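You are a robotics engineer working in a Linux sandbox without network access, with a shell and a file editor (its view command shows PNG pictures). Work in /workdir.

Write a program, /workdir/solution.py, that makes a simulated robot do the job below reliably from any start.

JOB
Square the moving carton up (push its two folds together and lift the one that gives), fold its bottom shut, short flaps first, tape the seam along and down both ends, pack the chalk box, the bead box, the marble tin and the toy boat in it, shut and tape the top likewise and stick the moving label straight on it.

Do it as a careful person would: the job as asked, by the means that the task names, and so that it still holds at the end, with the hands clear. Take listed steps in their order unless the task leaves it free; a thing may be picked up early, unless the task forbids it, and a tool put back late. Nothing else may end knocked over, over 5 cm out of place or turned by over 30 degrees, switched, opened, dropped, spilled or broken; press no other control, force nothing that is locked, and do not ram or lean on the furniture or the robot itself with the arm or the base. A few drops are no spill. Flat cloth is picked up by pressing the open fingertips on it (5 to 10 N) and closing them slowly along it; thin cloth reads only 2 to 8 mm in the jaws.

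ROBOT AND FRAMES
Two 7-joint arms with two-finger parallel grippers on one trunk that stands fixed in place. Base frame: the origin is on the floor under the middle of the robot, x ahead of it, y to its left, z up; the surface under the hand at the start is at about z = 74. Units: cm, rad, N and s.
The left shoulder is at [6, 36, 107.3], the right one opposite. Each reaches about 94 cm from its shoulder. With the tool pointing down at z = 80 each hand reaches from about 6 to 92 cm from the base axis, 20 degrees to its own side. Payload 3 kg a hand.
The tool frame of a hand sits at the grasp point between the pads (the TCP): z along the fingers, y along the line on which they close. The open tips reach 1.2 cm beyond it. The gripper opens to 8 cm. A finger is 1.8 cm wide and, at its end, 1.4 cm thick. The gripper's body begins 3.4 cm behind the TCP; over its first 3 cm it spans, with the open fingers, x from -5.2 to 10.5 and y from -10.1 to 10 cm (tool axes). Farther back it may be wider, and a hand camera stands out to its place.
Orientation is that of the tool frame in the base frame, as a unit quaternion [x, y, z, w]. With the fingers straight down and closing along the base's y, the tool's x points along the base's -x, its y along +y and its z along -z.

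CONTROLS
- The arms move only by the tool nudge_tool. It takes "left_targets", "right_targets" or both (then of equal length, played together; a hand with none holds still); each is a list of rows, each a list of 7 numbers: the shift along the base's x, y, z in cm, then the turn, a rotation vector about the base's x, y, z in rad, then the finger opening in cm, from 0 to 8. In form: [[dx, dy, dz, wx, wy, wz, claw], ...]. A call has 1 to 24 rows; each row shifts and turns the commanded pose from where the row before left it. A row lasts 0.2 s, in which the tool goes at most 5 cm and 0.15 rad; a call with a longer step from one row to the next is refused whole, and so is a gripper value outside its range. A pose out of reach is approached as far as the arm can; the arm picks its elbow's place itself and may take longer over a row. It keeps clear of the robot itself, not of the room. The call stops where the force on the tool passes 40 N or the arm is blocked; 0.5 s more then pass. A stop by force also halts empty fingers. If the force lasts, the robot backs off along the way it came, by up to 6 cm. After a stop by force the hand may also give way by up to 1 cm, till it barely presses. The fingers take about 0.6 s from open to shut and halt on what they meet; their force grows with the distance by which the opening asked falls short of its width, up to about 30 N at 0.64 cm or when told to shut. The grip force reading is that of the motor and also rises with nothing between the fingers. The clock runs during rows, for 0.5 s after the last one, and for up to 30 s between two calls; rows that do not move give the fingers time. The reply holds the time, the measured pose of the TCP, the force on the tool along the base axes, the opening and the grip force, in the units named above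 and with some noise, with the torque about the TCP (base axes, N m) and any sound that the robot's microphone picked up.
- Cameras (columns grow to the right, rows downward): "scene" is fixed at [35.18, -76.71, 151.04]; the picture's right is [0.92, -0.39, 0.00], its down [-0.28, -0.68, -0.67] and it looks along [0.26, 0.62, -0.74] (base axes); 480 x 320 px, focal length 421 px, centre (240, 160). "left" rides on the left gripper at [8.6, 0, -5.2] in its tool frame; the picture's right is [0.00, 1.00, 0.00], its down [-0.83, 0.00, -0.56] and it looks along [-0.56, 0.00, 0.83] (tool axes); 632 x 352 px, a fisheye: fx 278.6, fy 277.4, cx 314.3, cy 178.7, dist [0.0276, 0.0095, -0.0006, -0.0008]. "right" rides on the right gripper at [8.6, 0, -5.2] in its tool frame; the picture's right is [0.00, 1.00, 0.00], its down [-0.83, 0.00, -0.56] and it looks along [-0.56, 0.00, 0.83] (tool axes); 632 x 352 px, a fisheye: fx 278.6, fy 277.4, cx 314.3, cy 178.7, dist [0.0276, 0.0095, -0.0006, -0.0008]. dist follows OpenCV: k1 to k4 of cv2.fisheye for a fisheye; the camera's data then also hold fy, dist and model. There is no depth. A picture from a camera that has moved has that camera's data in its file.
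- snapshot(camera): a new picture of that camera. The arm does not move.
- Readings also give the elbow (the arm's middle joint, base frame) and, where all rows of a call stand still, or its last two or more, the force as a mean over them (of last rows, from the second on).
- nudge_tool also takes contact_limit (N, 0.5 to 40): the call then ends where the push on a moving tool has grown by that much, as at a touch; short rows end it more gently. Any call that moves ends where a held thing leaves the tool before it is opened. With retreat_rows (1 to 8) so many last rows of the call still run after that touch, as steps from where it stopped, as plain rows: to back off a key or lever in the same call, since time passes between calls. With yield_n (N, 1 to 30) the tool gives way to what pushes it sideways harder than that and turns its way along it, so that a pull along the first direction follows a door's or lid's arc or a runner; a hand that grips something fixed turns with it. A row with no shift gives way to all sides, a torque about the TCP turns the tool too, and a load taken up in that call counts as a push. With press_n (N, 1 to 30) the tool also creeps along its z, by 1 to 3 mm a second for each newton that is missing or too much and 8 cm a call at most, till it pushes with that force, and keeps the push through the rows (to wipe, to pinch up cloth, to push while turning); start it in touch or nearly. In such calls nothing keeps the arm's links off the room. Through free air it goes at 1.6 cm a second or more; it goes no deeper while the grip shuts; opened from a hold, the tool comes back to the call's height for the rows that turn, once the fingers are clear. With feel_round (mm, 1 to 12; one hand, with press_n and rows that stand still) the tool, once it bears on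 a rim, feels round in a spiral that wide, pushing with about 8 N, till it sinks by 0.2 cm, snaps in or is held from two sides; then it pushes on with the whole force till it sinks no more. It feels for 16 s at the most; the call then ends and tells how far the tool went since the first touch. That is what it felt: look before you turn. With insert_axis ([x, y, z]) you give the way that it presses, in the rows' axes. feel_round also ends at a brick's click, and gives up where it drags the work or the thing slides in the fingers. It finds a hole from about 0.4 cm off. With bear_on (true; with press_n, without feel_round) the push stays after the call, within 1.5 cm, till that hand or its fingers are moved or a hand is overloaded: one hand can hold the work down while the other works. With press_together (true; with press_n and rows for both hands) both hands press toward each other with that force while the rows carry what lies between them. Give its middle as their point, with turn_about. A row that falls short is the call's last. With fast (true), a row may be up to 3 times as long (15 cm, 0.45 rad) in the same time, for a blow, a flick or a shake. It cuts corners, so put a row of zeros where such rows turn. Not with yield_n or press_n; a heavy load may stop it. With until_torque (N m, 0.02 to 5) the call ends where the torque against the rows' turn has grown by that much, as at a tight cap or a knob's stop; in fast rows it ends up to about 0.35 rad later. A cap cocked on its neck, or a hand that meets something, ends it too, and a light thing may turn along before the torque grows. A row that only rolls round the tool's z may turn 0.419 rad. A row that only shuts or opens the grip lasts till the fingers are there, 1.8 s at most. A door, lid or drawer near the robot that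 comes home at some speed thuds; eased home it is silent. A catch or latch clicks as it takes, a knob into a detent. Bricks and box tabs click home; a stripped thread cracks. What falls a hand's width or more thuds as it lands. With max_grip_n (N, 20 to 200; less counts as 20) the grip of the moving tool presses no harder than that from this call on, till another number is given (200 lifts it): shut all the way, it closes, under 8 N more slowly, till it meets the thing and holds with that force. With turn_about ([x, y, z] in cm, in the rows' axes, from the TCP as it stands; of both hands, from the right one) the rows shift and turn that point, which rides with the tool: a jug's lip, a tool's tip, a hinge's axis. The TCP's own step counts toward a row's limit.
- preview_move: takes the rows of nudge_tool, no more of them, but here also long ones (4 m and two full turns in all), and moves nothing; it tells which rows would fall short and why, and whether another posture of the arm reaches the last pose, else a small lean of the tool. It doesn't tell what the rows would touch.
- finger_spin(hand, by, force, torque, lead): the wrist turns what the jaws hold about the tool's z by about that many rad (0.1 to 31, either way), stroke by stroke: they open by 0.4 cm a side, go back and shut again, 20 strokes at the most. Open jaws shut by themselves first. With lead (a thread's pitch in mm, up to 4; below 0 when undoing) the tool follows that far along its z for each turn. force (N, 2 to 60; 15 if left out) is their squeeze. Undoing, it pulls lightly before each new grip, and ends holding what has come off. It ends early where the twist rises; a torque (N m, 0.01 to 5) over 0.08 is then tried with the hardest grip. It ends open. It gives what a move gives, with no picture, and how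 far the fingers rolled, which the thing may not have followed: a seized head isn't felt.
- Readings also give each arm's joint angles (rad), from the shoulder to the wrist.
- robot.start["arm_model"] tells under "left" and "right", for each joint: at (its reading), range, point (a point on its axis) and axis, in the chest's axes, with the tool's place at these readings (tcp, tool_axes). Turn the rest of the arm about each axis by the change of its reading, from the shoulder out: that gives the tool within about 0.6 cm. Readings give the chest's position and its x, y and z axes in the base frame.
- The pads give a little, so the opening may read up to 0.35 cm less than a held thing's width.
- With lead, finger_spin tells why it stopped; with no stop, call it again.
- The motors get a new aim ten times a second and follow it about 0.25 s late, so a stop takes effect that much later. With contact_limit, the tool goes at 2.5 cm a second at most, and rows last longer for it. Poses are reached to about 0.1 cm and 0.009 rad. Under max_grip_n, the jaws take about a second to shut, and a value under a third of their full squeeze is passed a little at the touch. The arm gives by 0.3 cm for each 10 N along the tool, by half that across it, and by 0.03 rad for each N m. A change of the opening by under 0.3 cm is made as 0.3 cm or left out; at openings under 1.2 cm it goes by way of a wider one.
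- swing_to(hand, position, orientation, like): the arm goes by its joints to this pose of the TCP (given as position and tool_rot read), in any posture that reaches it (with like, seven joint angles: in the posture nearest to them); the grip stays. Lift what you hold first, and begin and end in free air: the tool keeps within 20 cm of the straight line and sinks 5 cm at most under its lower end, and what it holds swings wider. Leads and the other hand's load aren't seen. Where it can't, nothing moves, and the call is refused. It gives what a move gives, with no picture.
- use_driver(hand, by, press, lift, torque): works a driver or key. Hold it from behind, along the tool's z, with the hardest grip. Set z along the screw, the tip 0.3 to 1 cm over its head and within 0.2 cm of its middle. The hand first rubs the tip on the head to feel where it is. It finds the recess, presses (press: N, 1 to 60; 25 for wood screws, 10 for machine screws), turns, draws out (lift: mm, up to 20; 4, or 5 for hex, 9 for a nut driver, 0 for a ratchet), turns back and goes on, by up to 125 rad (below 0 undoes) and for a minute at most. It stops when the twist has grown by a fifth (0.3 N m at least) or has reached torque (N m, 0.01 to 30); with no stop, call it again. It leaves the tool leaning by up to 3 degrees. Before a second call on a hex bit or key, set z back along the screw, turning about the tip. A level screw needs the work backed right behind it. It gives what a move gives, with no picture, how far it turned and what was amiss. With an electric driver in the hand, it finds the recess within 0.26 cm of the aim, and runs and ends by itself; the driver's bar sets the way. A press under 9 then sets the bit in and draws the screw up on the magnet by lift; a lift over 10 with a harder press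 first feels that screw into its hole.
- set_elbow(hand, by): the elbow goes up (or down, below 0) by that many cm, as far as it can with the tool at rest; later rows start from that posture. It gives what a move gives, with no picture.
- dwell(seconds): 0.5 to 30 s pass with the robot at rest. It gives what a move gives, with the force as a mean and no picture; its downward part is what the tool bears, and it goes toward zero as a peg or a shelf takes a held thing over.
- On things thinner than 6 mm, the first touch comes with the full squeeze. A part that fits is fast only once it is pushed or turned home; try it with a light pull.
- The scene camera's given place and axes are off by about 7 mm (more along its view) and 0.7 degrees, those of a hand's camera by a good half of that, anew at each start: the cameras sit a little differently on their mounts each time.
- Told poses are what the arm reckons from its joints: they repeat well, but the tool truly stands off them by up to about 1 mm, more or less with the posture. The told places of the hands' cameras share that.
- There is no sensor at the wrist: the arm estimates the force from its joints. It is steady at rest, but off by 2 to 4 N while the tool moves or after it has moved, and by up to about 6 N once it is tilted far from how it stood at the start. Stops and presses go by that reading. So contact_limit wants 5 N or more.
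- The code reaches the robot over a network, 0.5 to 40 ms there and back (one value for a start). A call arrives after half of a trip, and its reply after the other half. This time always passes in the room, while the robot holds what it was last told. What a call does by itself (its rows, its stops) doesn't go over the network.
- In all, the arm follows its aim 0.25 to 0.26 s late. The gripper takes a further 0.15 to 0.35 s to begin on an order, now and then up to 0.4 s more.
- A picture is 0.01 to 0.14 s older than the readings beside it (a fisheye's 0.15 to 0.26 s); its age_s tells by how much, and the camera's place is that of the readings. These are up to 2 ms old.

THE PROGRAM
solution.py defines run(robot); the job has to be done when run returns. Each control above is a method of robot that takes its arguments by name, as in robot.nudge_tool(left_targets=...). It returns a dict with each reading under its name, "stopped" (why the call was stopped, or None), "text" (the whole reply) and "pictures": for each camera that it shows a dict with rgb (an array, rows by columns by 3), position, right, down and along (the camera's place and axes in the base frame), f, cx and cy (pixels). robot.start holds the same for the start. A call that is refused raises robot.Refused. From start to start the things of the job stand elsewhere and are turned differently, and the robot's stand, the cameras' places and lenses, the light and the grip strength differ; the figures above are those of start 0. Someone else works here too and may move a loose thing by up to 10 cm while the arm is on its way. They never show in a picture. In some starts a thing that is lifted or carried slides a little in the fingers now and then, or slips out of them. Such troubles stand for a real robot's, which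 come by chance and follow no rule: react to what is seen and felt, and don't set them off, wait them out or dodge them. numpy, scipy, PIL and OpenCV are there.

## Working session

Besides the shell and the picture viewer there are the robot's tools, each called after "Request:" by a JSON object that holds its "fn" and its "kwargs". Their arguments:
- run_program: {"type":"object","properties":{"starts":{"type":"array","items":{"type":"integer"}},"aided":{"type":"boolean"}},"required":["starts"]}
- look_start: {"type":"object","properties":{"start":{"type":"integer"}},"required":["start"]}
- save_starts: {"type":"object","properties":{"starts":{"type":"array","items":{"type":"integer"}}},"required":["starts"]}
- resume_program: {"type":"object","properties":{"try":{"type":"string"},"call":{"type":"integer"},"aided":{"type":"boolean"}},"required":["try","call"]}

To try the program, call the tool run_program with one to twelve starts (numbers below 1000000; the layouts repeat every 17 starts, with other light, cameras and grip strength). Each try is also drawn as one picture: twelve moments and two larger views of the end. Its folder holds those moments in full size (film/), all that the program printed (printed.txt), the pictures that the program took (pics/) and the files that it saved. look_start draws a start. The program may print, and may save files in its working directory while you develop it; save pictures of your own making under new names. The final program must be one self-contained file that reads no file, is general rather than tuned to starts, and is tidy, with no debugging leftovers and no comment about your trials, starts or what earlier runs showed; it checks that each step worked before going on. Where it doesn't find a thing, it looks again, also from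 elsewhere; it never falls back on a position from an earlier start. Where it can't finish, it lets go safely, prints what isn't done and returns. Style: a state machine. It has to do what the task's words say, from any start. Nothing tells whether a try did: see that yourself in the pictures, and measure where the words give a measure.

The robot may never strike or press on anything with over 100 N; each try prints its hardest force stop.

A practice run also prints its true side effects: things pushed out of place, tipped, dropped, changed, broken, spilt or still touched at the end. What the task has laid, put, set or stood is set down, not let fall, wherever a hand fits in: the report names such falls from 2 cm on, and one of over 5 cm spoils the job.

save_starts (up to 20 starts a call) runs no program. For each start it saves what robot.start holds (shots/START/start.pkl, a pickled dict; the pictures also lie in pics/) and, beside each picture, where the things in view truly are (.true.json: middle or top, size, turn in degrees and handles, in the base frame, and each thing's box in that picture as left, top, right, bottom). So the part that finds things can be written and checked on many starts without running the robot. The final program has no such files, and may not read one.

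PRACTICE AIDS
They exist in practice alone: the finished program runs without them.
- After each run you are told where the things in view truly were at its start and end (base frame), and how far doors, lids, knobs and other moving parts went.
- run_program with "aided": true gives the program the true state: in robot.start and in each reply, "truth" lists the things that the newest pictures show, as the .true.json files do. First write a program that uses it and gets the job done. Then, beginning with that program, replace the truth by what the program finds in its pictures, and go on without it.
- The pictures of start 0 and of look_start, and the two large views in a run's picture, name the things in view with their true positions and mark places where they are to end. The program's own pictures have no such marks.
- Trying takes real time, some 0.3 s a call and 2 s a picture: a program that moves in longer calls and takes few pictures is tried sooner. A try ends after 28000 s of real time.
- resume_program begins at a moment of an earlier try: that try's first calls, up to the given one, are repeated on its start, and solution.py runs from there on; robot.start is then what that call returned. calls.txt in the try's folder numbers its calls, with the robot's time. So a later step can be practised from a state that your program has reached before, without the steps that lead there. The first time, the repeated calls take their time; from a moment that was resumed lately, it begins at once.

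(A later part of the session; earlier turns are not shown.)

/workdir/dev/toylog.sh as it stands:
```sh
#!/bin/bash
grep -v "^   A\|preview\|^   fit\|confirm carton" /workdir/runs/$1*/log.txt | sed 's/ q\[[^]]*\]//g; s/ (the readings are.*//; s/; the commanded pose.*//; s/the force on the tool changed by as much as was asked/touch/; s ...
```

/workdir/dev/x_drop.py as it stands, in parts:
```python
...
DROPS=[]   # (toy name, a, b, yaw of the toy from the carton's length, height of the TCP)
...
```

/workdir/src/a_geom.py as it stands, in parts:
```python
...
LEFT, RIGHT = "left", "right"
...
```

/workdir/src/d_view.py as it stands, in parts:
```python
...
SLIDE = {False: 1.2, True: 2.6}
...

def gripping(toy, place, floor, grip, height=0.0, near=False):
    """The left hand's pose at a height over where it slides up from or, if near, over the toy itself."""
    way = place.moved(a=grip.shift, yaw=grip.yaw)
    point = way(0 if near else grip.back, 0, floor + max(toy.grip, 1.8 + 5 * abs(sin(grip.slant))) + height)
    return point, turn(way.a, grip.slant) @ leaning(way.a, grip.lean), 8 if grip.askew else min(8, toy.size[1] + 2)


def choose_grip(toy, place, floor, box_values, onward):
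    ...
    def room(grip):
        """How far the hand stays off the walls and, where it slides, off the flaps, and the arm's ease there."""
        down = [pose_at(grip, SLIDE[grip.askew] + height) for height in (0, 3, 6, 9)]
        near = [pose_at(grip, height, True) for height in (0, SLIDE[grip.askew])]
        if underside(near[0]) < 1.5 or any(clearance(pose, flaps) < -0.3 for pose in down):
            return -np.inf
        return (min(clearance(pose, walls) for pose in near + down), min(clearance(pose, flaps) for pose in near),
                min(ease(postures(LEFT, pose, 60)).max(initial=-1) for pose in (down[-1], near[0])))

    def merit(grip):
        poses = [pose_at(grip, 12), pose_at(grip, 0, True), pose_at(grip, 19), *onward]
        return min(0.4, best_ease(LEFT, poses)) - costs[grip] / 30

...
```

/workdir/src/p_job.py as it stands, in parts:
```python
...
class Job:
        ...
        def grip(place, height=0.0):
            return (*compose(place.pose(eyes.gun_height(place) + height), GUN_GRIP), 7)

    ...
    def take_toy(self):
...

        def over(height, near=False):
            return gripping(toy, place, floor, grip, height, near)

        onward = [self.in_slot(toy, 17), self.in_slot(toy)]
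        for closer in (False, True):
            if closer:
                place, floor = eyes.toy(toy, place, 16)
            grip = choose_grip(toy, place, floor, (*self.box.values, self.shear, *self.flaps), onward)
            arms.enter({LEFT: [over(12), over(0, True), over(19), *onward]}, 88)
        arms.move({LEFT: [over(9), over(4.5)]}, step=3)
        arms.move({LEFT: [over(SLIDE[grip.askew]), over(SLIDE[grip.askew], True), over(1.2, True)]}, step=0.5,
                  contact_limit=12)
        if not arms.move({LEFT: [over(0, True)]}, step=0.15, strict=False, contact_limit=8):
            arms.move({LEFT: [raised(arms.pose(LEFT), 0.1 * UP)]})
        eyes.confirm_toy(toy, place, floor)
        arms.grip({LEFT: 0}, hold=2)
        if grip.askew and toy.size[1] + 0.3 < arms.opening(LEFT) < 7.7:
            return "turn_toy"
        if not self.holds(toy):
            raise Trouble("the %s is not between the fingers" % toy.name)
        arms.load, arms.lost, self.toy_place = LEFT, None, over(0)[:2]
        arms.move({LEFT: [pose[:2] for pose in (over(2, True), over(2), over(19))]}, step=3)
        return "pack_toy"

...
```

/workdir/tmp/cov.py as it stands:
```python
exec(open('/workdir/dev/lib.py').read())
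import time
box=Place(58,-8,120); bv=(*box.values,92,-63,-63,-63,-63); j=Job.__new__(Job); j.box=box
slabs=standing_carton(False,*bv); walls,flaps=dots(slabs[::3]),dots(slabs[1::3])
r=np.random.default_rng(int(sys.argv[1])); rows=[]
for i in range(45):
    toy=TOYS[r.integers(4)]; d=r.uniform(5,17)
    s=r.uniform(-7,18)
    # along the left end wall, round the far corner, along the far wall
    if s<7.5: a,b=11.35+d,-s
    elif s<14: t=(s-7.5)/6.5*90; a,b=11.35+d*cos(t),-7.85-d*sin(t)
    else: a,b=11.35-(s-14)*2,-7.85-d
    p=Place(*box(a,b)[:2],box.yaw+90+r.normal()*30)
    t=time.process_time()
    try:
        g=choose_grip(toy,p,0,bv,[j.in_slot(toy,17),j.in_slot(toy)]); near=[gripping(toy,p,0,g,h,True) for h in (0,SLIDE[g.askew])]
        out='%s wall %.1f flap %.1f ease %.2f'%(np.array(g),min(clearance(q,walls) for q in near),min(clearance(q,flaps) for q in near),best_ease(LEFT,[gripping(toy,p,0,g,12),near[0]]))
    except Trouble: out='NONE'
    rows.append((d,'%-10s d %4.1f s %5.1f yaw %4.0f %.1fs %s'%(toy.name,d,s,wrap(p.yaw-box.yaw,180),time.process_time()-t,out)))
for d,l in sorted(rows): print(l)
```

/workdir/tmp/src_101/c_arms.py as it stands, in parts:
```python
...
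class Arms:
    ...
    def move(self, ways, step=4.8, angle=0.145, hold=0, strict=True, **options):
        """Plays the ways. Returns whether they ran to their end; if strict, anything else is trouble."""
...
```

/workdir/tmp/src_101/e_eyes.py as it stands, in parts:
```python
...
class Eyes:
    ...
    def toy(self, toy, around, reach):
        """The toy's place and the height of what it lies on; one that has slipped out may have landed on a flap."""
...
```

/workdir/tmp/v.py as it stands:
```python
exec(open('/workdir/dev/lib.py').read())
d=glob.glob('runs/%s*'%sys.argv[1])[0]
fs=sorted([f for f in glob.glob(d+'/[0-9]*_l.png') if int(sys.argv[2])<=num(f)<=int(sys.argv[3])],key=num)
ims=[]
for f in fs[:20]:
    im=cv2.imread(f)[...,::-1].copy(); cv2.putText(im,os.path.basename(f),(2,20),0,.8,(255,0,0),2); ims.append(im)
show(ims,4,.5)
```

```bash
cd /workdir; dev/toylog.sh 102 | head -120; python3 tmp/v.py 102 296 375
```

```text
== take_toy 284 380s
#287 383s L[61.4 26.9 105.9] F[0.5 -1.1 1.0] o8.0
   toy [51.6 18.8 -5.0] 1.1
   T chalk box {'centre': [51.9, 19.3, 76.4], 'yaw': -5.0, 'tilt': 0}
   grip [0.0 0.0 -22.0 0.0 0.0 0.0] 0.3s
#290 386s L[51.5 18.8 89.5] F[-0.9 0.6 -0.2] o7.4 
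   toy [51.7 19.3 -6.3] 1.1
   T chalk box {'centre': [51.9, 19.3, 76.4], 'yaw': -5.0, 'tilt': 0}
   grip [180.0 0.0 -22.0 0.0 0.0 0.0] 0.2s
#293 392s L[51.9 19.2 89.5] F[2.3 -1.3 0.7] o7.4 
#294 393s L[51.9 19.2 82.0] F[0.1 -1.3 -0.3] o7.4 
#295 395s L[51.9 19.3 78.7] F[2.1 -1.4 0.1] o7.4 
#296 397s L[51.9 19.2 77.6] F[1.3 -2.4 0.0] o7.4 
   T chalk box {'centre': [51.9, 19.3, 76.4], 'yaw': -5.0, 'tilt': 0}
#298 399s L[51.9 19.2 77.6] F[1.1 -2.6 -0.4] o5.3 
#299 401s L[51.9 19.2 96.4] F[-1.5 -0.6 -0.7] o5.3 
== pack_toy 299 401s
#301 403s L[47.6 7.7 94.1] F[-0.6 -3.1 0.0] o5.3 
#302 405s L[47.5 7.6 94.1] F[-0.9 -3.8 0.7] o8.0 heard: thud
!! In pack_toy: test: let go
#303 407s L[49.2 8.4 104.8] F[0.6 -0.5 0.0] o8.0 
== check_toy 303 407s
#305 412s L[57.6 -11.2 95.1] F[-0.4 1.1 0.2] o8.0 
== take_toy 306 412s
#309 415s L[61.3 26.8 106.0] F[-2.1 -2.0 -1.0] o8.0
   toy [47.2 7.7 27.0] 0.0
   T chalk box {'centre': [47.5, 7.6, 75.3], 'yaw': 27.0, 'tilt': 0}
   grip [0.0 0.0 -12.0 0.0 0.0 14.0] 1.2s
#314 420s L[59.7 14.2 88.5] F[-1.7 -1.2 -0.7] o7.4 
   toy [47.4 7.9 26.6] 0.0
   T chalk box {'centre': [47.5, 7.6, 75.3], 'yaw': 27.0, 'tilt': 0}
   grip [0.0 0.0 -12.0 0.0 0.0 14.0] 1.2s
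#317 422s L[59.8 14.2 88.4] F[-1.3 -0.9 -0.7] o7.4 
#318 423s L[59.8 14.2 80.9] F[0.2 -3.1 0.3] o7.4 
#319 429s L[52.3 10.4 77.6] F[-0.1 -1.8 -0.6] o7.4 
#320 432s L[47.3 8.1 77.7] F[-1.3 -1.8 -2.2] o7.4 
#321 434s L[47.3 8.0 76.5] F[-1.2 -1.8 -1.2] o7.4 
   T chalk box {'centre': [47.5, 7.6, 75.3], 'yaw': 27.0, 'tilt': 0}
#323 435s L[47.3 8.0 76.5] F[-1.0 -1.5 -1.2] o5.3 
#324 438s L[59.8 14.3 95.4] F[0.1 -0.3 -2.2] o5.3 
== pack_toy 324 438s
#326 440s L[58.5 -10.8 94.0] F[-1.8 -1.7 -0.3] o5.3 
#329 442s L[56.5 -14.5 84.9] F[-0.3 -2.4 -1.6] o5.3 
#331 445s L[56.5 -14.5 79.0] F[-2.8 -0.2 0.4] o5.3 
#332 448s L[56.5 -14.4 77.6] F[-1.4 -0.8 1.3] o5.3 stopped in row 14 (left hand): touch
#333 450s L[56.5 -14.4 77.6] F[-1.4 -1.3 1.3] o6.1 
#334 452s L[56.5 -14.5 94.0] F[-1.7 -1.7 -1.9] o6.1 
== check_toy 334 452s
#336 453s L[56.0 -15.2 95.1] F[-1.9 -2.0 -1.1] o8.0 
== take_toy 337 453s
#340 456s L[61.3 27.0 106.0] F[-1.2 -0.9 0.6] o8.0
   toy [72.9 27.3 174.4] 1.1
   T bead box {'centre': [73.1, 27.1, 76.8], 'yaw': -6.0, 'tilt': 0}
   grip [180.0 0.0 -11.0 0.0 0.0 0.0] 0.2s
#343 460s L[72.8 27.4 90.3] F[-0.5 -0.7 0.4] o7.0 
   toy [73.1 27.5 -5.3] 1.1
   T bead box {'centre': [73.1, 27.1, 76.8], 'yaw': -6.0, 'tilt': 0}
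   grip [0.0 0.0 -11.0 0.0 0.0 0.0] 0.3s
#346 461s L[73.1 27.4 90.5] F[-1.1 -1.5 0.3] o7.0 
#347 462s L[73.1 27.4 83.0] F[-0.5 -1.2 0.7] o7.0 
#348 464s L[73.1 27.5 79.6] F[1.0 -0.7 2.0] o7.0 
#349 466s L[73.1 27.5 78.5] F[-0.1 -0.7 1.4] o7.0 
   T bead box {'centre': [73.1, 27.1, 76.8], 'yaw': -6.0, 'tilt': 0}
#351 468s L[73.1 27.5 78.5] F[-0.2 -0.2 1.6] o4.8 
#352 470s L[73.0 27.5 97.4] F[-0.2 1.5 -3.7] o4.8 
== pack_toy 352 470s
#354 472s L[42.5 1.1 94.0] F[-1.0 -1.4 -1.2] o4.8 
#355 474s L[42.5 1.1 94.0] F[-1.2 -0.9 -0.9] o8.0 heard: thud, thud
!! In pack_toy: test: let go
#356 476s L[41.8 0.6 104.7] F[-0.6 -0.2 -0.9] o8.0 
== check_toy 356 476s
#358 478s L[56.0 -15.2 95.0] F[-0.4 -0.7 -1.7] o8.0 
== take_toy 359 478s
#362 481s L[61.3 26.8 106.0] F[-1.1 -1.7 2.5] o8.0
#366 483s L[57.3 29.8 110.0] F[-2.0 -1.5 -1.6] o8.0 
#368 484s L[65.4 23.8 115.0] F[-2.5 0.5 0.0] o8.0 
#370 486s L[55.4 21.8 120.0] F[0.3 -1.5 -0.5] o8.0 
#373 487s L[55.4 21.8 120.0] F[0.2 -1.8 0.4] o8.0
#374 490s sw L[42.5 -0.9 106.0] F[0.2 0.9 1.7] o8.0 
#375 491s L[42.5 -0.9 105.9] F[-0.2 1.2 0.8] o8.0 
#378 492s
#379 492s L[42.5 -0.9 105.9] F[-0.1 1.2 1.0] o8.0
#383 494s L[38.6 2.0 109.9] F[-1.4 -0.9 -0.9] o8.0 
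#385 495s L[46.5 -3.9 115.0] F[-1.2 0.0 0.8] o8.0 
#387 497s L[36.5 -5.8 120.0] F[-0.9 -0.1 -2.3] o8.0 
!! In take_toy: the bead box is not in view
#389 499s L[36.5 -8.1 124.4] F[-2.1 0.8 0.3] o8.0 
== check_toy 389 499s
#391 501s L[55.9 -14.9 95.0] F[-1.7 -1.3 0.5] o8.0 
== take_toy 392 501s
#395 504s L[61.3 26.9 106.0] F[-0.5 -2.1 0.9] o8.0
#399 505s L[57.4 29.7 110.0] F[-0.9 0.3 -0.2] o8.0 
#401 508s L[65.2 23.9 115.1] F[-0.7 -1.5 0.4] o8.0 
#403 510s L[55.3 21.7 120.0] F[0.4 -0.1 -1.0] o8.0 
#406 512s L[55.3 21.7 120.0] F[-0.1 -0.1 -0.9] o8.0
#407 514s sw L[42.5 -0.9 106.0] F[-1.5 0.3 0.5] o8.0 
#408 515s L[42.5 -0.9 106.0] F[-1.8 0.1 -0.7] o8.0 
#411 516s
#412 516s L[42.5 -0.9 106.0] F[-1.7 -0.2 -0.9] o8.0
#416 518s L[38.6 2.1 110.0] F[-1.8 -2.1 -0.9] o8.0 
#418 519s L[46.5 -3.9 115.1] F[-2.0 -0.6 1.9] o8.0 
#420 521s L[36.6 -5.9 120.0] F[-1.7 -2.4 -1.0] o8.0 
!! In take_toy: the bead box is not in view
#422 522s L[36.5 -8.0 124.5] F[0.2 -0.8 -0.4] o8.0 
== check_toy 422 522s
#424 525s L[55.9 -15.0 95.0] F[-3.5 0.3 -1.6] o8.0 
== take_toy 425 525s
#428 528s L[61.3 26.9 106.1] F[-1.9 -1.5 -1.8] o8.0
#432 529s L[57.4 29.8 110.0] F[-0.6 -1.6 0.0] o8.0 
#434 530s L[65.3 23.9 115.1] F[-2.7 -2.3 -0.5] o8.0 
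#436 532s L[55.4 21.9 120.0] F[-1.5 0.0 -0.1] o8.0 
#439 533s L[55.4 21.8 120.0] F[-1.8 -0.6 0.0] o8.0
#440 536s sw L[42.5 -0.9 106.0] F[-0.5 -0.2 0.2] o8.0 
#441 536s L[42.5 -0.9 106.0] F[-0.5 -0.3 -0.1] o8.0 
#444 537s
#445 538s L[42.5 -0.9 106.0] F[-0.4 -0.1 -0.1] o8.0
#449 540s L[38.5 2.1 110.0] F[-1.1 -1.7 0.6] o8.0 
#451 541s L[46.5 -4.0 115.0] F[-1.3 0.3 -0.6] o8.0 
#453 543s L[36.6 -6.0 120.0] F[-0.7 -1.5 -1.3] o8.0 
!! In take_toy: the bead box is not in view
```

View /workdir/tmp/m.png

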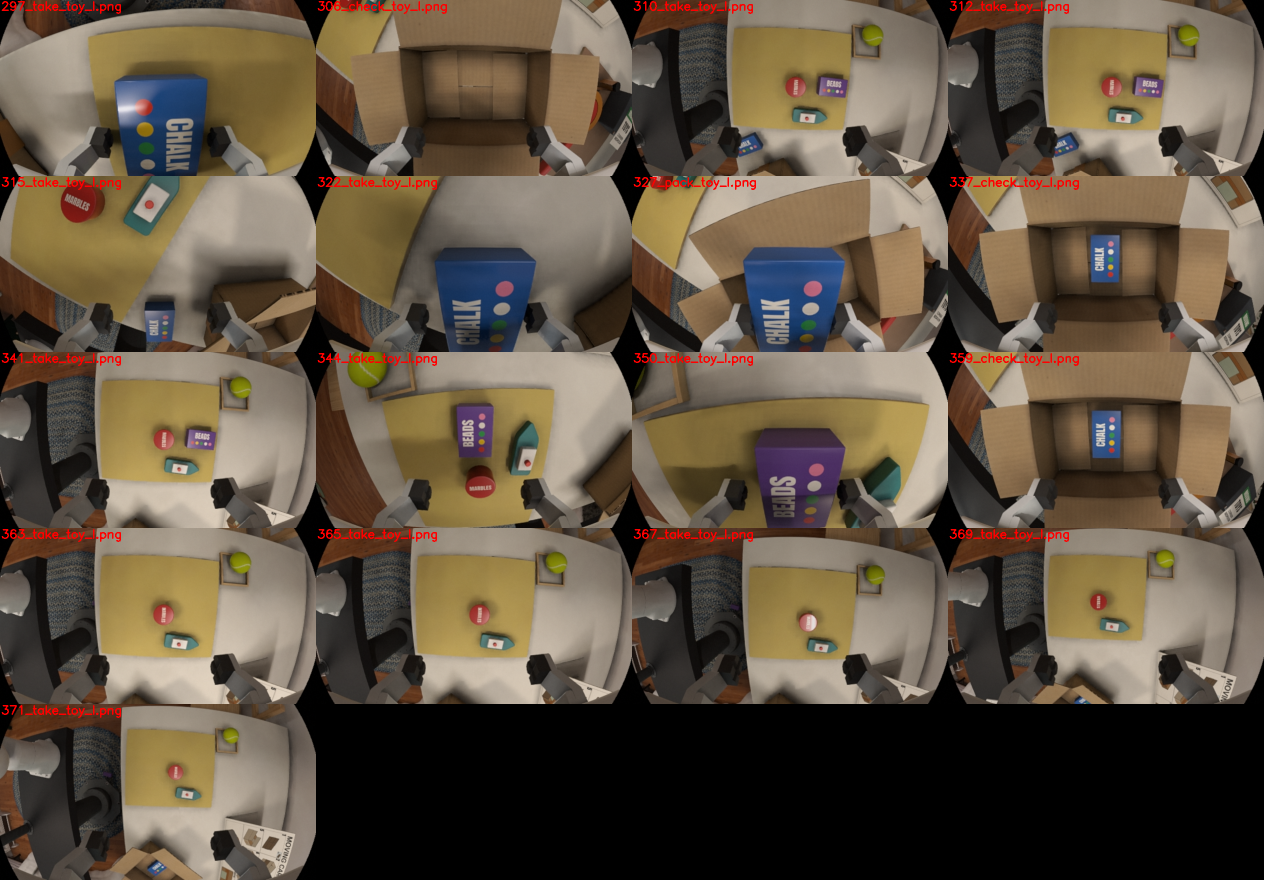

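```bash
cd /workdir && cat > tmp/e.py <<'EOF'
def sub(f,a,b):
    s=open(f).read(); assert s.count(a)==1,(f,a,s.count(a)); open(f,'w').write(s.replace(a,b))
V='src/d_view.py'; J='src/p_job.py'
sub(V,'''def gripping(toy, place, floor, grip, height=0.0, near=False):
    """The left hand's pose at a height over where it slides up from or, if near, over the toy itself."""''','''def gripping(toy, place, floor, grip, height=0.0, slid=0.0):
    """The left hand's pose at a height over its grip, when it has slid a share of its way up to the toy."""''')
sub(V,'way(0 if near else grip.back, 0,','way(grip.back * (1 - slid), 0,')
sub(V,'''        near = [pose_at(grip, height, True) for height in (0, SLIDE[grip.askew])]
''','''        near = [pose_at(grip, 0, 1), *(pose_at(grip, SLIDE[grip.askew], slid) for slid in (0.25, 0.5, 0.75, 1))]
''')
sub(V,'pose_at(grip, 0, True), pose_at(grip, 19)','pose_at(grip, 0, 1), pose_at(grip, 19)')
s=open(J).read()
s=s.replace('''        def over(height, near=False):
            return gripping(toy, place, floor, grip, height, near)''','''        def over(height, slid=0):
            return gripping(toy, place, floor, grip, height, slid)''')
s=s.replace('''        arms.move({LEFT: [over(SLIDE[grip.askew]), over(SLIDE[grip.askew], True), over(1.2, True)]}, step=0.5,
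                  contact_limit=12)''','''        slide = [over(SLIDE[grip.askew]), over(SLIDE[grip.askew], 1), over(1.2, 1)]
        arms.move({LEFT: slide}, step=0.5, contact_limit=12)''')
s=s.replace('over(0, True)','over(0, 1)').replace('over(2, True)','over(2, 1)')
open(J,'w').write(s)
EOF
python3 tmp/e.py; grep -n "True" src/p_job.py | grep over; OMP_NUM_THREADS=1 python3 tmp/cov.py 1 | head -24
cat > tmp/x.py <<'EOF'
DROPS[:]=[('chalk',21.4,-1,88,20),('bead',20.7,-4,85,20),('boat',7.9,-16.8,19,20)]
EOF
python3 dev/mk.py from=082_start340:take_toy:0 dev/x_drop.py tmp/x.py
```

```text
toy boat   d  5.5 s   6.2 yaw   41 1.4s [-40.   1.  24.   0.   0.   7.] wall 1.9 flap -0.9 ease 0.42
toy boat   d  5.7 s   9.0 yaw   53 1.2s [220.   1.  24.   0.   0.   7.] wall 0.7 flap -1.2 ease 0.66
toy boat   d  5.8 s  13.6 yaw   71 1.4s [180.    0.   24.    0.   -1.5   7. ] wall 2.0 flap -0.2 ease 0.57
chalk box  d  7.4 s   0.1 yaw   65 1.4s [-28   1   8 -10   0   7] wall -0.0 flap -2.0 ease 0.49
bead box   d  7.4 s  -0.4 yaw  -90 1.2s [-32   1  29  10   0   7] wall 0.1 flap -2.3 ease 0.23
bead box   d  7.9 s  -0.6 yaw   69 1.5s [-32.   1.  29.   0.   0.   7.] wall 1.7 flap -1.3 ease 0.35
toy boat   d  7.9 s  12.2 yaw   41 1.4s [220.   1.  24.   0.   0.   7.] wall 2.8 flap 0.1 ease 0.71
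chalk box  d  8.1 s  14.0 yaw   87 0.8s [180.   0.  18.   0.   0.   7.] wall 3.3 flap 0.3 ease 0.69
toy boat   d  8.3 s  -6.8 yaw  -82 1.7s [-40.   1.  14.   0.   0.   7.] wall 1.4 flap -1.1 ease 0.23
marble tin d  8.7 s   3.6 yaw   74 1.3s [285.   0.  29.   0.   0.   0.] wall 4.6 flap 0.7 ease 0.45
chalk box  d  8.8 s   7.4 yaw  -74 1.1s [180   0  18 -10   0   7] wall 0.7 flap 0.0 ease 0.59
bead box   d  9.4 s   4.2 yaw  -14 0.5s [180.   0.  29.   0.   0.   0.] wall 4.4 flap 0.7 ease 0.45
toy boat   d  9.5 s   0.9 yaw  -76 1.5s [200.   1.  24.   0.   0.   7.] wall 0.4 flap -1.3 ease 0.55
bead box   d  9.5 s   3.5 yaw  -76 1.7s [212.   1.  29.   0.   0.   7.] wall 2.3 flap -0.2 ease 0.57
marble tin d  9.8 s  -6.9 yaw   82 0.9s [285.   0.  19.   0.   0.   0.] wall 5.0 flap 0.8 ease 0.43
toy boat   d  9.8 s   0.4 yaw   58 1.7s [-40   1  24 -10   0   0] wall 3.9 flap 0.3 ease 0.50
chalk box  d 10.1 s  -4.4 yaw   86 1.7s [-28.   1.  18.   0.   0.   7.] wall 1.4 flap -1.2 ease 0.27
chalk box  d 10.4 s  -3.6 yaw   81 1.7s [-14.   1.  18. -10.   0.   7.] wall 0.3 flap -1.3 ease 0.17
toy boat   d 10.8 s  15.4 yaw   66 0.4s [180.    0.    4.    0.   -1.5   0. ] wall 4.7 flap 0.3 ease 0.63
chalk box  d 10.8 s  17.5 yaw    9 1.3s [ 0  0  8 10  0 14] wall 1.0 flap -1.8 ease 0.55
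marble tin d 10.9 s  -1.7 yaw   88 0.6s [270.   0.   9.   0.   0.   0.] wall 5.3 flap 0.7 ease 0.55
chalk box  d 11.1 s  12.6 yaw   77 0.3s [  0.   0. -22.   0.   0.   0.] wall 2.1 flap 1.2 ease 0.67
marble tin d 11.1 s  11.8 yaw   75 0.3s [210.   0. -11.   0.   0.   0.] wall 4.0 flap -0.3 ease 0.71
toy boat   d 11.3 s  -3.3 yaw   55 0.8s [0.  0.  4.  0.  1.5 7. ] wall 2.3 flap -0.1 ease 0.35
resume 082_start340 284
```

Request:
{"fn": "resume_program", "kwargs": {"try": "082_start340", "call": 284, "aided": true}}

```text
start 340: the program ran to its end; ended at 585 s after 246 calls; force stops 0; side effects: bead box on the floor; bead box was dropped, not set down; picture: runs/103_start340/film.png
truly, at the start (base frame, cm): moving carton middle [61.4, -2.2, 74.2], turned -95.0 degrees; chalk box middle [51.8, 17.0, 76.4], turned -4.0 degrees; moving carton inside top [56.9, -1.8, 81.8], turned -95.0 degrees; bead box middle [72.9, 25.5, 76.8], turned -4.0 degrees; marble tin middle [62.6, 25.2, 76.8], turned -91.0 degrees; toy boat middle [67.3, 16.5, 77.0], turned -5.0 degrees; moving label middle [68.9, -52.4, 82.6], turned -91.0 degrees; moving carton back wall middle [60.0, -17.2, 75.1], turned to 178.0 degrees (shut 90.0, open 0.0); moving carton right wall middle [59.6, -20.7, 74.4], turned to 2.0 degrees (shut 90.0, open 0.0); moving carton back top flap middle [68.8, -18.0, 75.1], turned to 0.0 degrees (shut 90.0, open 0.0); red tape gun middle [62.2, -35.9, 78.0], turned -1.0 degrees; moving carton back bottom flap middle [51.1, -16.3, 75.1], turned to 0.0 degrees (shut 90.0, open 0.0); moving carton right bottom flap middle [51.2, -19.9, 74.4], turned to -0.0 degrees (shut 90.0, open 0.0); moving carton front top flap middle [70.2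, -3.1, 74.2], turned to 0.0 degrees (shut 90.0, open 0.0); small yellow play board middle [61.4, 26.6, 74.5], turned -91.0 degrees; moving carton left wall middle [61.7, 1.3, 74.8], turned to 2.0 degrees (shut 90.0, open 0.0)
truly, at the end (base frame, cm): moving carton middle [61.9, -8.4, 79.3], turned -46.0 degrees; chalk box middle [55.7, -14.2, 75.7], turned 46.0 degrees; moving carton inside top [56.4, -13.7, 74.8], turned -46.0 degrees; bead box middle [22.0, 34.6, 3.4], turned 95.0 degrees; marble tin middle [62.9, 27.1, 76.8], turned -92.0 degrees; toy boat middle [69.1, 19.2, 77.0], turned -9.0 degrees; moving label middle [68.9, -52.4, 82.6], turned -91.0 degrees; moving carton back top flap middle [48.7, -21.8, 86.0], turned to -63.8 degrees (shut 90.0, open 0.0); moving carton front top flap middle [64.3, -6.1, 86.2], turned to -60.9 degrees (shut 90.0, open 0.0); moving carton right top flap middle [66.7, -24.3, 85.8], turned to -60.7 degrees (shut 90.0, open 0.0); moving carton left top flap middle [46.3, -3.5, 85.7], turned to -63.2 degrees (shut 90.0, open 0.0); moving carton back wall middle [51.2, -19.4, 79.2], turned to 92.3 degrees (shut 90.0, open 0.0); moving carton right wall middle [64.3, -22.0, 79.3], turned to 87.7 degrees (shut 90.0, open 0.0); moving carton left wall middle [48.8, -5.9, 79.3], turned to 87.7 degrees (shut 90.0, open 0.0); red tape gun middle [62.1, -35.9, 78.0], turned -1.0 degrees; moving carton back bottom flap middle [54.0, -16.8, 74.2], turned to 89.8 degrees (shut 90.0, open 0.0)
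truly, parts that move: moving carton back wall turns from 90 (shut) to 0 (open) degrees: 178 at the start, 92.3 to 178 on the way, 92.3 at the end; moving carton right wall turns from 90 (shut) to 0 (open) degrees: 2 at the start, 2 to 87.7 on the way, 87.7 at the end; moving carton back top flap turns from 90 (shut) to 0 (open) degrees: 0 at the start, -64.2 to 0 on the way, -63.8 at the end; moving carton back bottom flap turns from 90 (shut) to 0 (open) degrees: 0 at the start, 0 to 89.8 on the way, 89.8 at the end; moving carton right bottom flap turns from 90 (shut) to 0 (open) degrees: -0 at the start, -0 to 89.7 on the way, 89.7 at the end; moving carton front top flap turns from 90 (shut) to 0 (open) degrees: 0 at the start, -63 to 0 on the way, -60.9 at the end; moving carton left wall turns from 90 (shut) to 0 (open) degrees: 2 at the start, 2 to 87.7 on the way, 87.7 at the end; moving carton left top flap turns from 90 (shut) to 0 (open) degrees: -63.2 at the start, -67 to -62.7 on the way, -63.2 at the end
In pack_toy: test: let go
In pack_toy: test: let go
In take_toy: the bead box is not in view
In take_toy: the bead box is not in view
In take_toy: the bead box is not in view
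In take_toy: the bead box is not in view
In take_toy: the bead box is not in view
Not done: packing the bead box, packing the marble tin, packing the toy boat, shutting and taping the top, sticking the label on
```

```bash
cd /workdir; ls runs 2>/dev/null | tail -5; ls; cat dev/toylog.sh; dev/toylog.sh 103 | head -80; cat tmp/x.py; cat dev/x_drop.py
```

```text
101_start1049
101_start1050
101_start1079
102_start340
103_start340
__pycache__
dev
log.txt
pics
runs
shots
solution.py
src
start0
tmp
#!/bin/bash
grep -v "^   A\|preview\|^   fit\|confirm carton" /workdir/runs/$1*/log.txt | sed 's/ q\[[^]]*\]//g; s/ (the readings are.*//; s/; the commanded pose.*//; s/the force on the tool changed by as much as was asked/touch/; s/ R\[.*//' | cut -c1-130
== take_toy 284 380s
#287 383s L[61.3 26.8 105.9] F[0.8 -0.2 1.2] o8.0
   toy [51.5 18.8 -4.4] 1.1
   T chalk box {'centre': [51.9, 19.3, 76.4], 'yaw': -5.0, 'tilt': 0}
   grip [0.0 0.0 -22.0 0.0 0.0 0.0] 0.3s
#290 388s L[51.5 18.8 89.5] F[-0.6 0.6 -1.2] o7.4 
   toy [51.9 19.6 -5.1] 1.1
   T chalk box {'centre': [51.9, 19.3, 76.4], 'yaw': -5.0, 'tilt': 0}
   grip [0.0 0.0 -22.0 0.0 0.0 0.0] 0.3s
#293 389s L[51.9 19.6 89.5] F[-1.5 -1.2 0.1] o7.4 
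#294 390s L[51.9 19.6 82.0] F[-1.1 -0.4 0.3] o7.4 
#295 392s L[51.9 19.6 78.7] F[1.7 -1.6 -0.1] o7.4 
#296 394s L[52.0 19.6 77.5] F[2.7 -2.4 -1.0] o7.4 
   T chalk box {'centre': [51.9, 19.3, 76.4], 'yaw': -5.0, 'tilt': 0}
#298 397s L[52.0 19.6 77.5] F[2.5 -2.7 -1.2] o5.3 
#299 399s L[52.0 19.6 96.5] F[-0.6 -2.3 -2.3] o5.3 
== pack_toy 299 399s
#301 400s L[48.3 8.1 93.9] F[-1.3 -1.1 -0.8] o5.3 
#302 402s L[48.3 8.1 94.0] F[-1.6 -1.6 0.9] o8.0 heard: thud
!! In pack_toy: test: let go
#303 404s L[46.7 7.2 104.6] F[-0.1 -2.8 -1.2] o8.0 
== check_toy 303 404s
#305 406s L[57.6 -11.3 95.1] F[-2.5 -1.6 -1.0] o8.0 
== take_toy 306 406s
#309 408s L[61.3 26.8 106.0] F[-1.6 -1.4 -0.4] o8.0
   toy [48.0 8.1 25.7] 0.0
   T chalk box {'centre': [48.3, 8.0, 75.3], 'yaw': 26.0, 'tilt': 0}
   grip [0.0 0.0 -22.0 -10.0 0.0 14.0] 1.6s
#314 413s L[60.6 14.2 88.6] F[0.2 -3.8 -0.7] o7.4 
   toy [48.2 8.3 203.8] 0.0
   T chalk box {'centre': [48.3, 8.0, 75.3], 'yaw': 26.0, 'tilt': 0}
   grip [180.0 0.0 -22.0 -10.0 -1.5 14.0] 1.7s
#317 416s L[62.4 14.6 88.7] F[-1.4 -1.2 -0.4] o7.4 
#318 417s L[62.5 14.5 81.2] F[-1.5 -2.4 -1.6] o7.4 
#319 422s L[54.7 11.2 77.9] F[0.7 -1.6 -1.3] o7.4 
#320 425s L[49.6 9.0 77.9] F[0.2 -2.3 0.3] o7.4 
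#321 427s L[49.5 9.0 76.7] F[-0.3 -1.6 0.4] o7.4 
   T chalk box {'centre': [48.3, 8.0, 75.3], 'yaw': 26.0, 'tilt': 0}
#323 430s L[49.5 9.0 76.7] F[-1.4 -1.3 0.4] o5.5 
#324 432s L[62.4 14.7 95.7] F[0.4 -2.7 -2.5] o5.5 
== pack_toy 324 432s
#326 434s L[58.6 -10.8 94.0] F[-0.4 -2.5 -0.6] o5.5 
#329 436s L[57.0 -13.2 85.0] F[0.3 -1.1 -1.7] o5.5 
#331 440s L[57.0 -13.1 78.9] F[-1.1 -0.6 -0.3] o5.5 
#332 443s L[57.1 -13.2 77.5] F[-0.9 -0.5 0.6] o5.5 stopped in row 14 (left hand): touch
#333 444s L[57.0 -13.2 77.5] F[-0.9 -1.0 1.0] o6.1 
#334 447s L[57.0 -13.1 94.0] F[-1.5 -0.2 -0.6] o6.1 
== check_toy 334 447s
#336 448s L[56.5 -13.7 95.0] F[-1.3 -1.1 -2.1] o8.0 
== take_toy 337 448s
#340 450s L[61.2 26.9 106.0] F[-0.9 -2.4 -1.4] o8.0
   toy [72.9 27.2 -5.9] 1.1
   T bead box {'centre': [73.1, 27.1, 76.8], 'yaw': -6.0, 'tilt': 0}
   grip [0.0 0.0 -11.0 0.0 0.0 0.0] 0.3s
#343 454s L[72.9 27.1 90.4] F[0.1 -1.3 0.6] o7.0 
   toy [73.1 27.3 -5.6] 1.1
   T bead box {'centre': [73.1, 27.1, 76.8], 'yaw': -6.0, 'tilt': 0}
   grip [0.0 0.0 -11.0 0.0 0.0 0.0] 0.3s
#346 455s L[73.1 27.3 90.4] F[0.5 -2.1 0.8] o7.0 
#347 456s L[73.1 27.3 82.9] F[-2.8 -1.2 0.1] o7.0 
#348 459s L[73.0 27.3 79.6] F[-2.6 -2.0 0.5] o7.0 
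#349 461s L[73.0 27.3 78.4] F[-1.3 -1.6 1.2] o7.0 
   T bead box {'centre': [73.1, 27.1, 76.8], 'yaw': -6.0, 'tilt': 0}
#351 462s L[73.0 27.3 78.4] F[-1.2 -1.4 3.4] o4.8 
#352 465s L[73.1 27.4 97.4] F[0.6 -1.5 -0.4] o4.8 
== pack_toy 352 465s
#354 467s L[45.0 3.9 93.9] F[-2.0 -1.8 -0.2] o4.8 
#355 469s L[45.0 3.9 93.9] F[-2.2 -1.4 0.6] o8.0 heard: thud
!! In pack_toy: test: let go
#356 471s L[44.3 3.2 104.7] F[-2.3 -0.5 -0.8] o8.0 
== check_toy 356 471s
#358 473s L[56.5 -13.7 95.0] F[-1.8 -0.8 -0.5] o8.0 
== take_toy 359 473s
#361 474s L[56.4 -7.5 96.2] F[-1.3 -0.1 -0.5] o8.0
#362 476s sw L[61.3 26.8 106.0] F[-0.7 -0.4 0.6] o8.0 
#363 477s L[61.4 26.9 106.1] F[-1.2 0.0 0.1] o8.0 
#366 478s
#367 479s L[61.3 26.9 106.1] F[-0.9 -0.1 0.4] o8.0
#371 480s L[57.4 29.8 110.1] F[0.1 -1.7 0.5] o8.0 
#373 482s L[65.4 23.9 115.1] F[-1.0 -1.6 -0.3] o8.0 
DROPS[:]=[('chalk',21.4,-1,88,20),('bead',20.7,-4,85,20),('boat',7.9,-16.8,19,20)]

# ---- test harness: lets go of toys on the way to the carton, to make fallen toys
DROPS=[]   # (toy name, a, b, yaw of the toy from the carton's length, height of the TCP)
def _dropping(self,_o=Job.pack_toy):
    toy=self.toys[0]
    if DROPS and DROPS[0][0] in toy.name:
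        _,a,b,yaw,z=DROPS.pop(0); arms=self.arms
        now=bearing(arms.aim[LEFT][1][:,0]); yaw=self.box.yaw+yaw; yaw=now+wrap(yaw-now,180)
        arms.enter({LEFT:[(self.box(a,b,max(z,20)),leaning(heading(yaw),-toy.slot[4]))]},90)
        if z<20: arms.move({LEFT:[(self.box(a,b,z),leaning(heading(yaw),-toy.slot[4]))]})
        arms.grip({LEFT:8},hold=5,strict=False); arms.load,arms.lost=None,arms.aim[LEFT][0]; self.visits.clear(); self.visits['take_toy']=1
        raise Trouble('test: let go')
    return _o(self)
Job.pack_toy=_dropping
```

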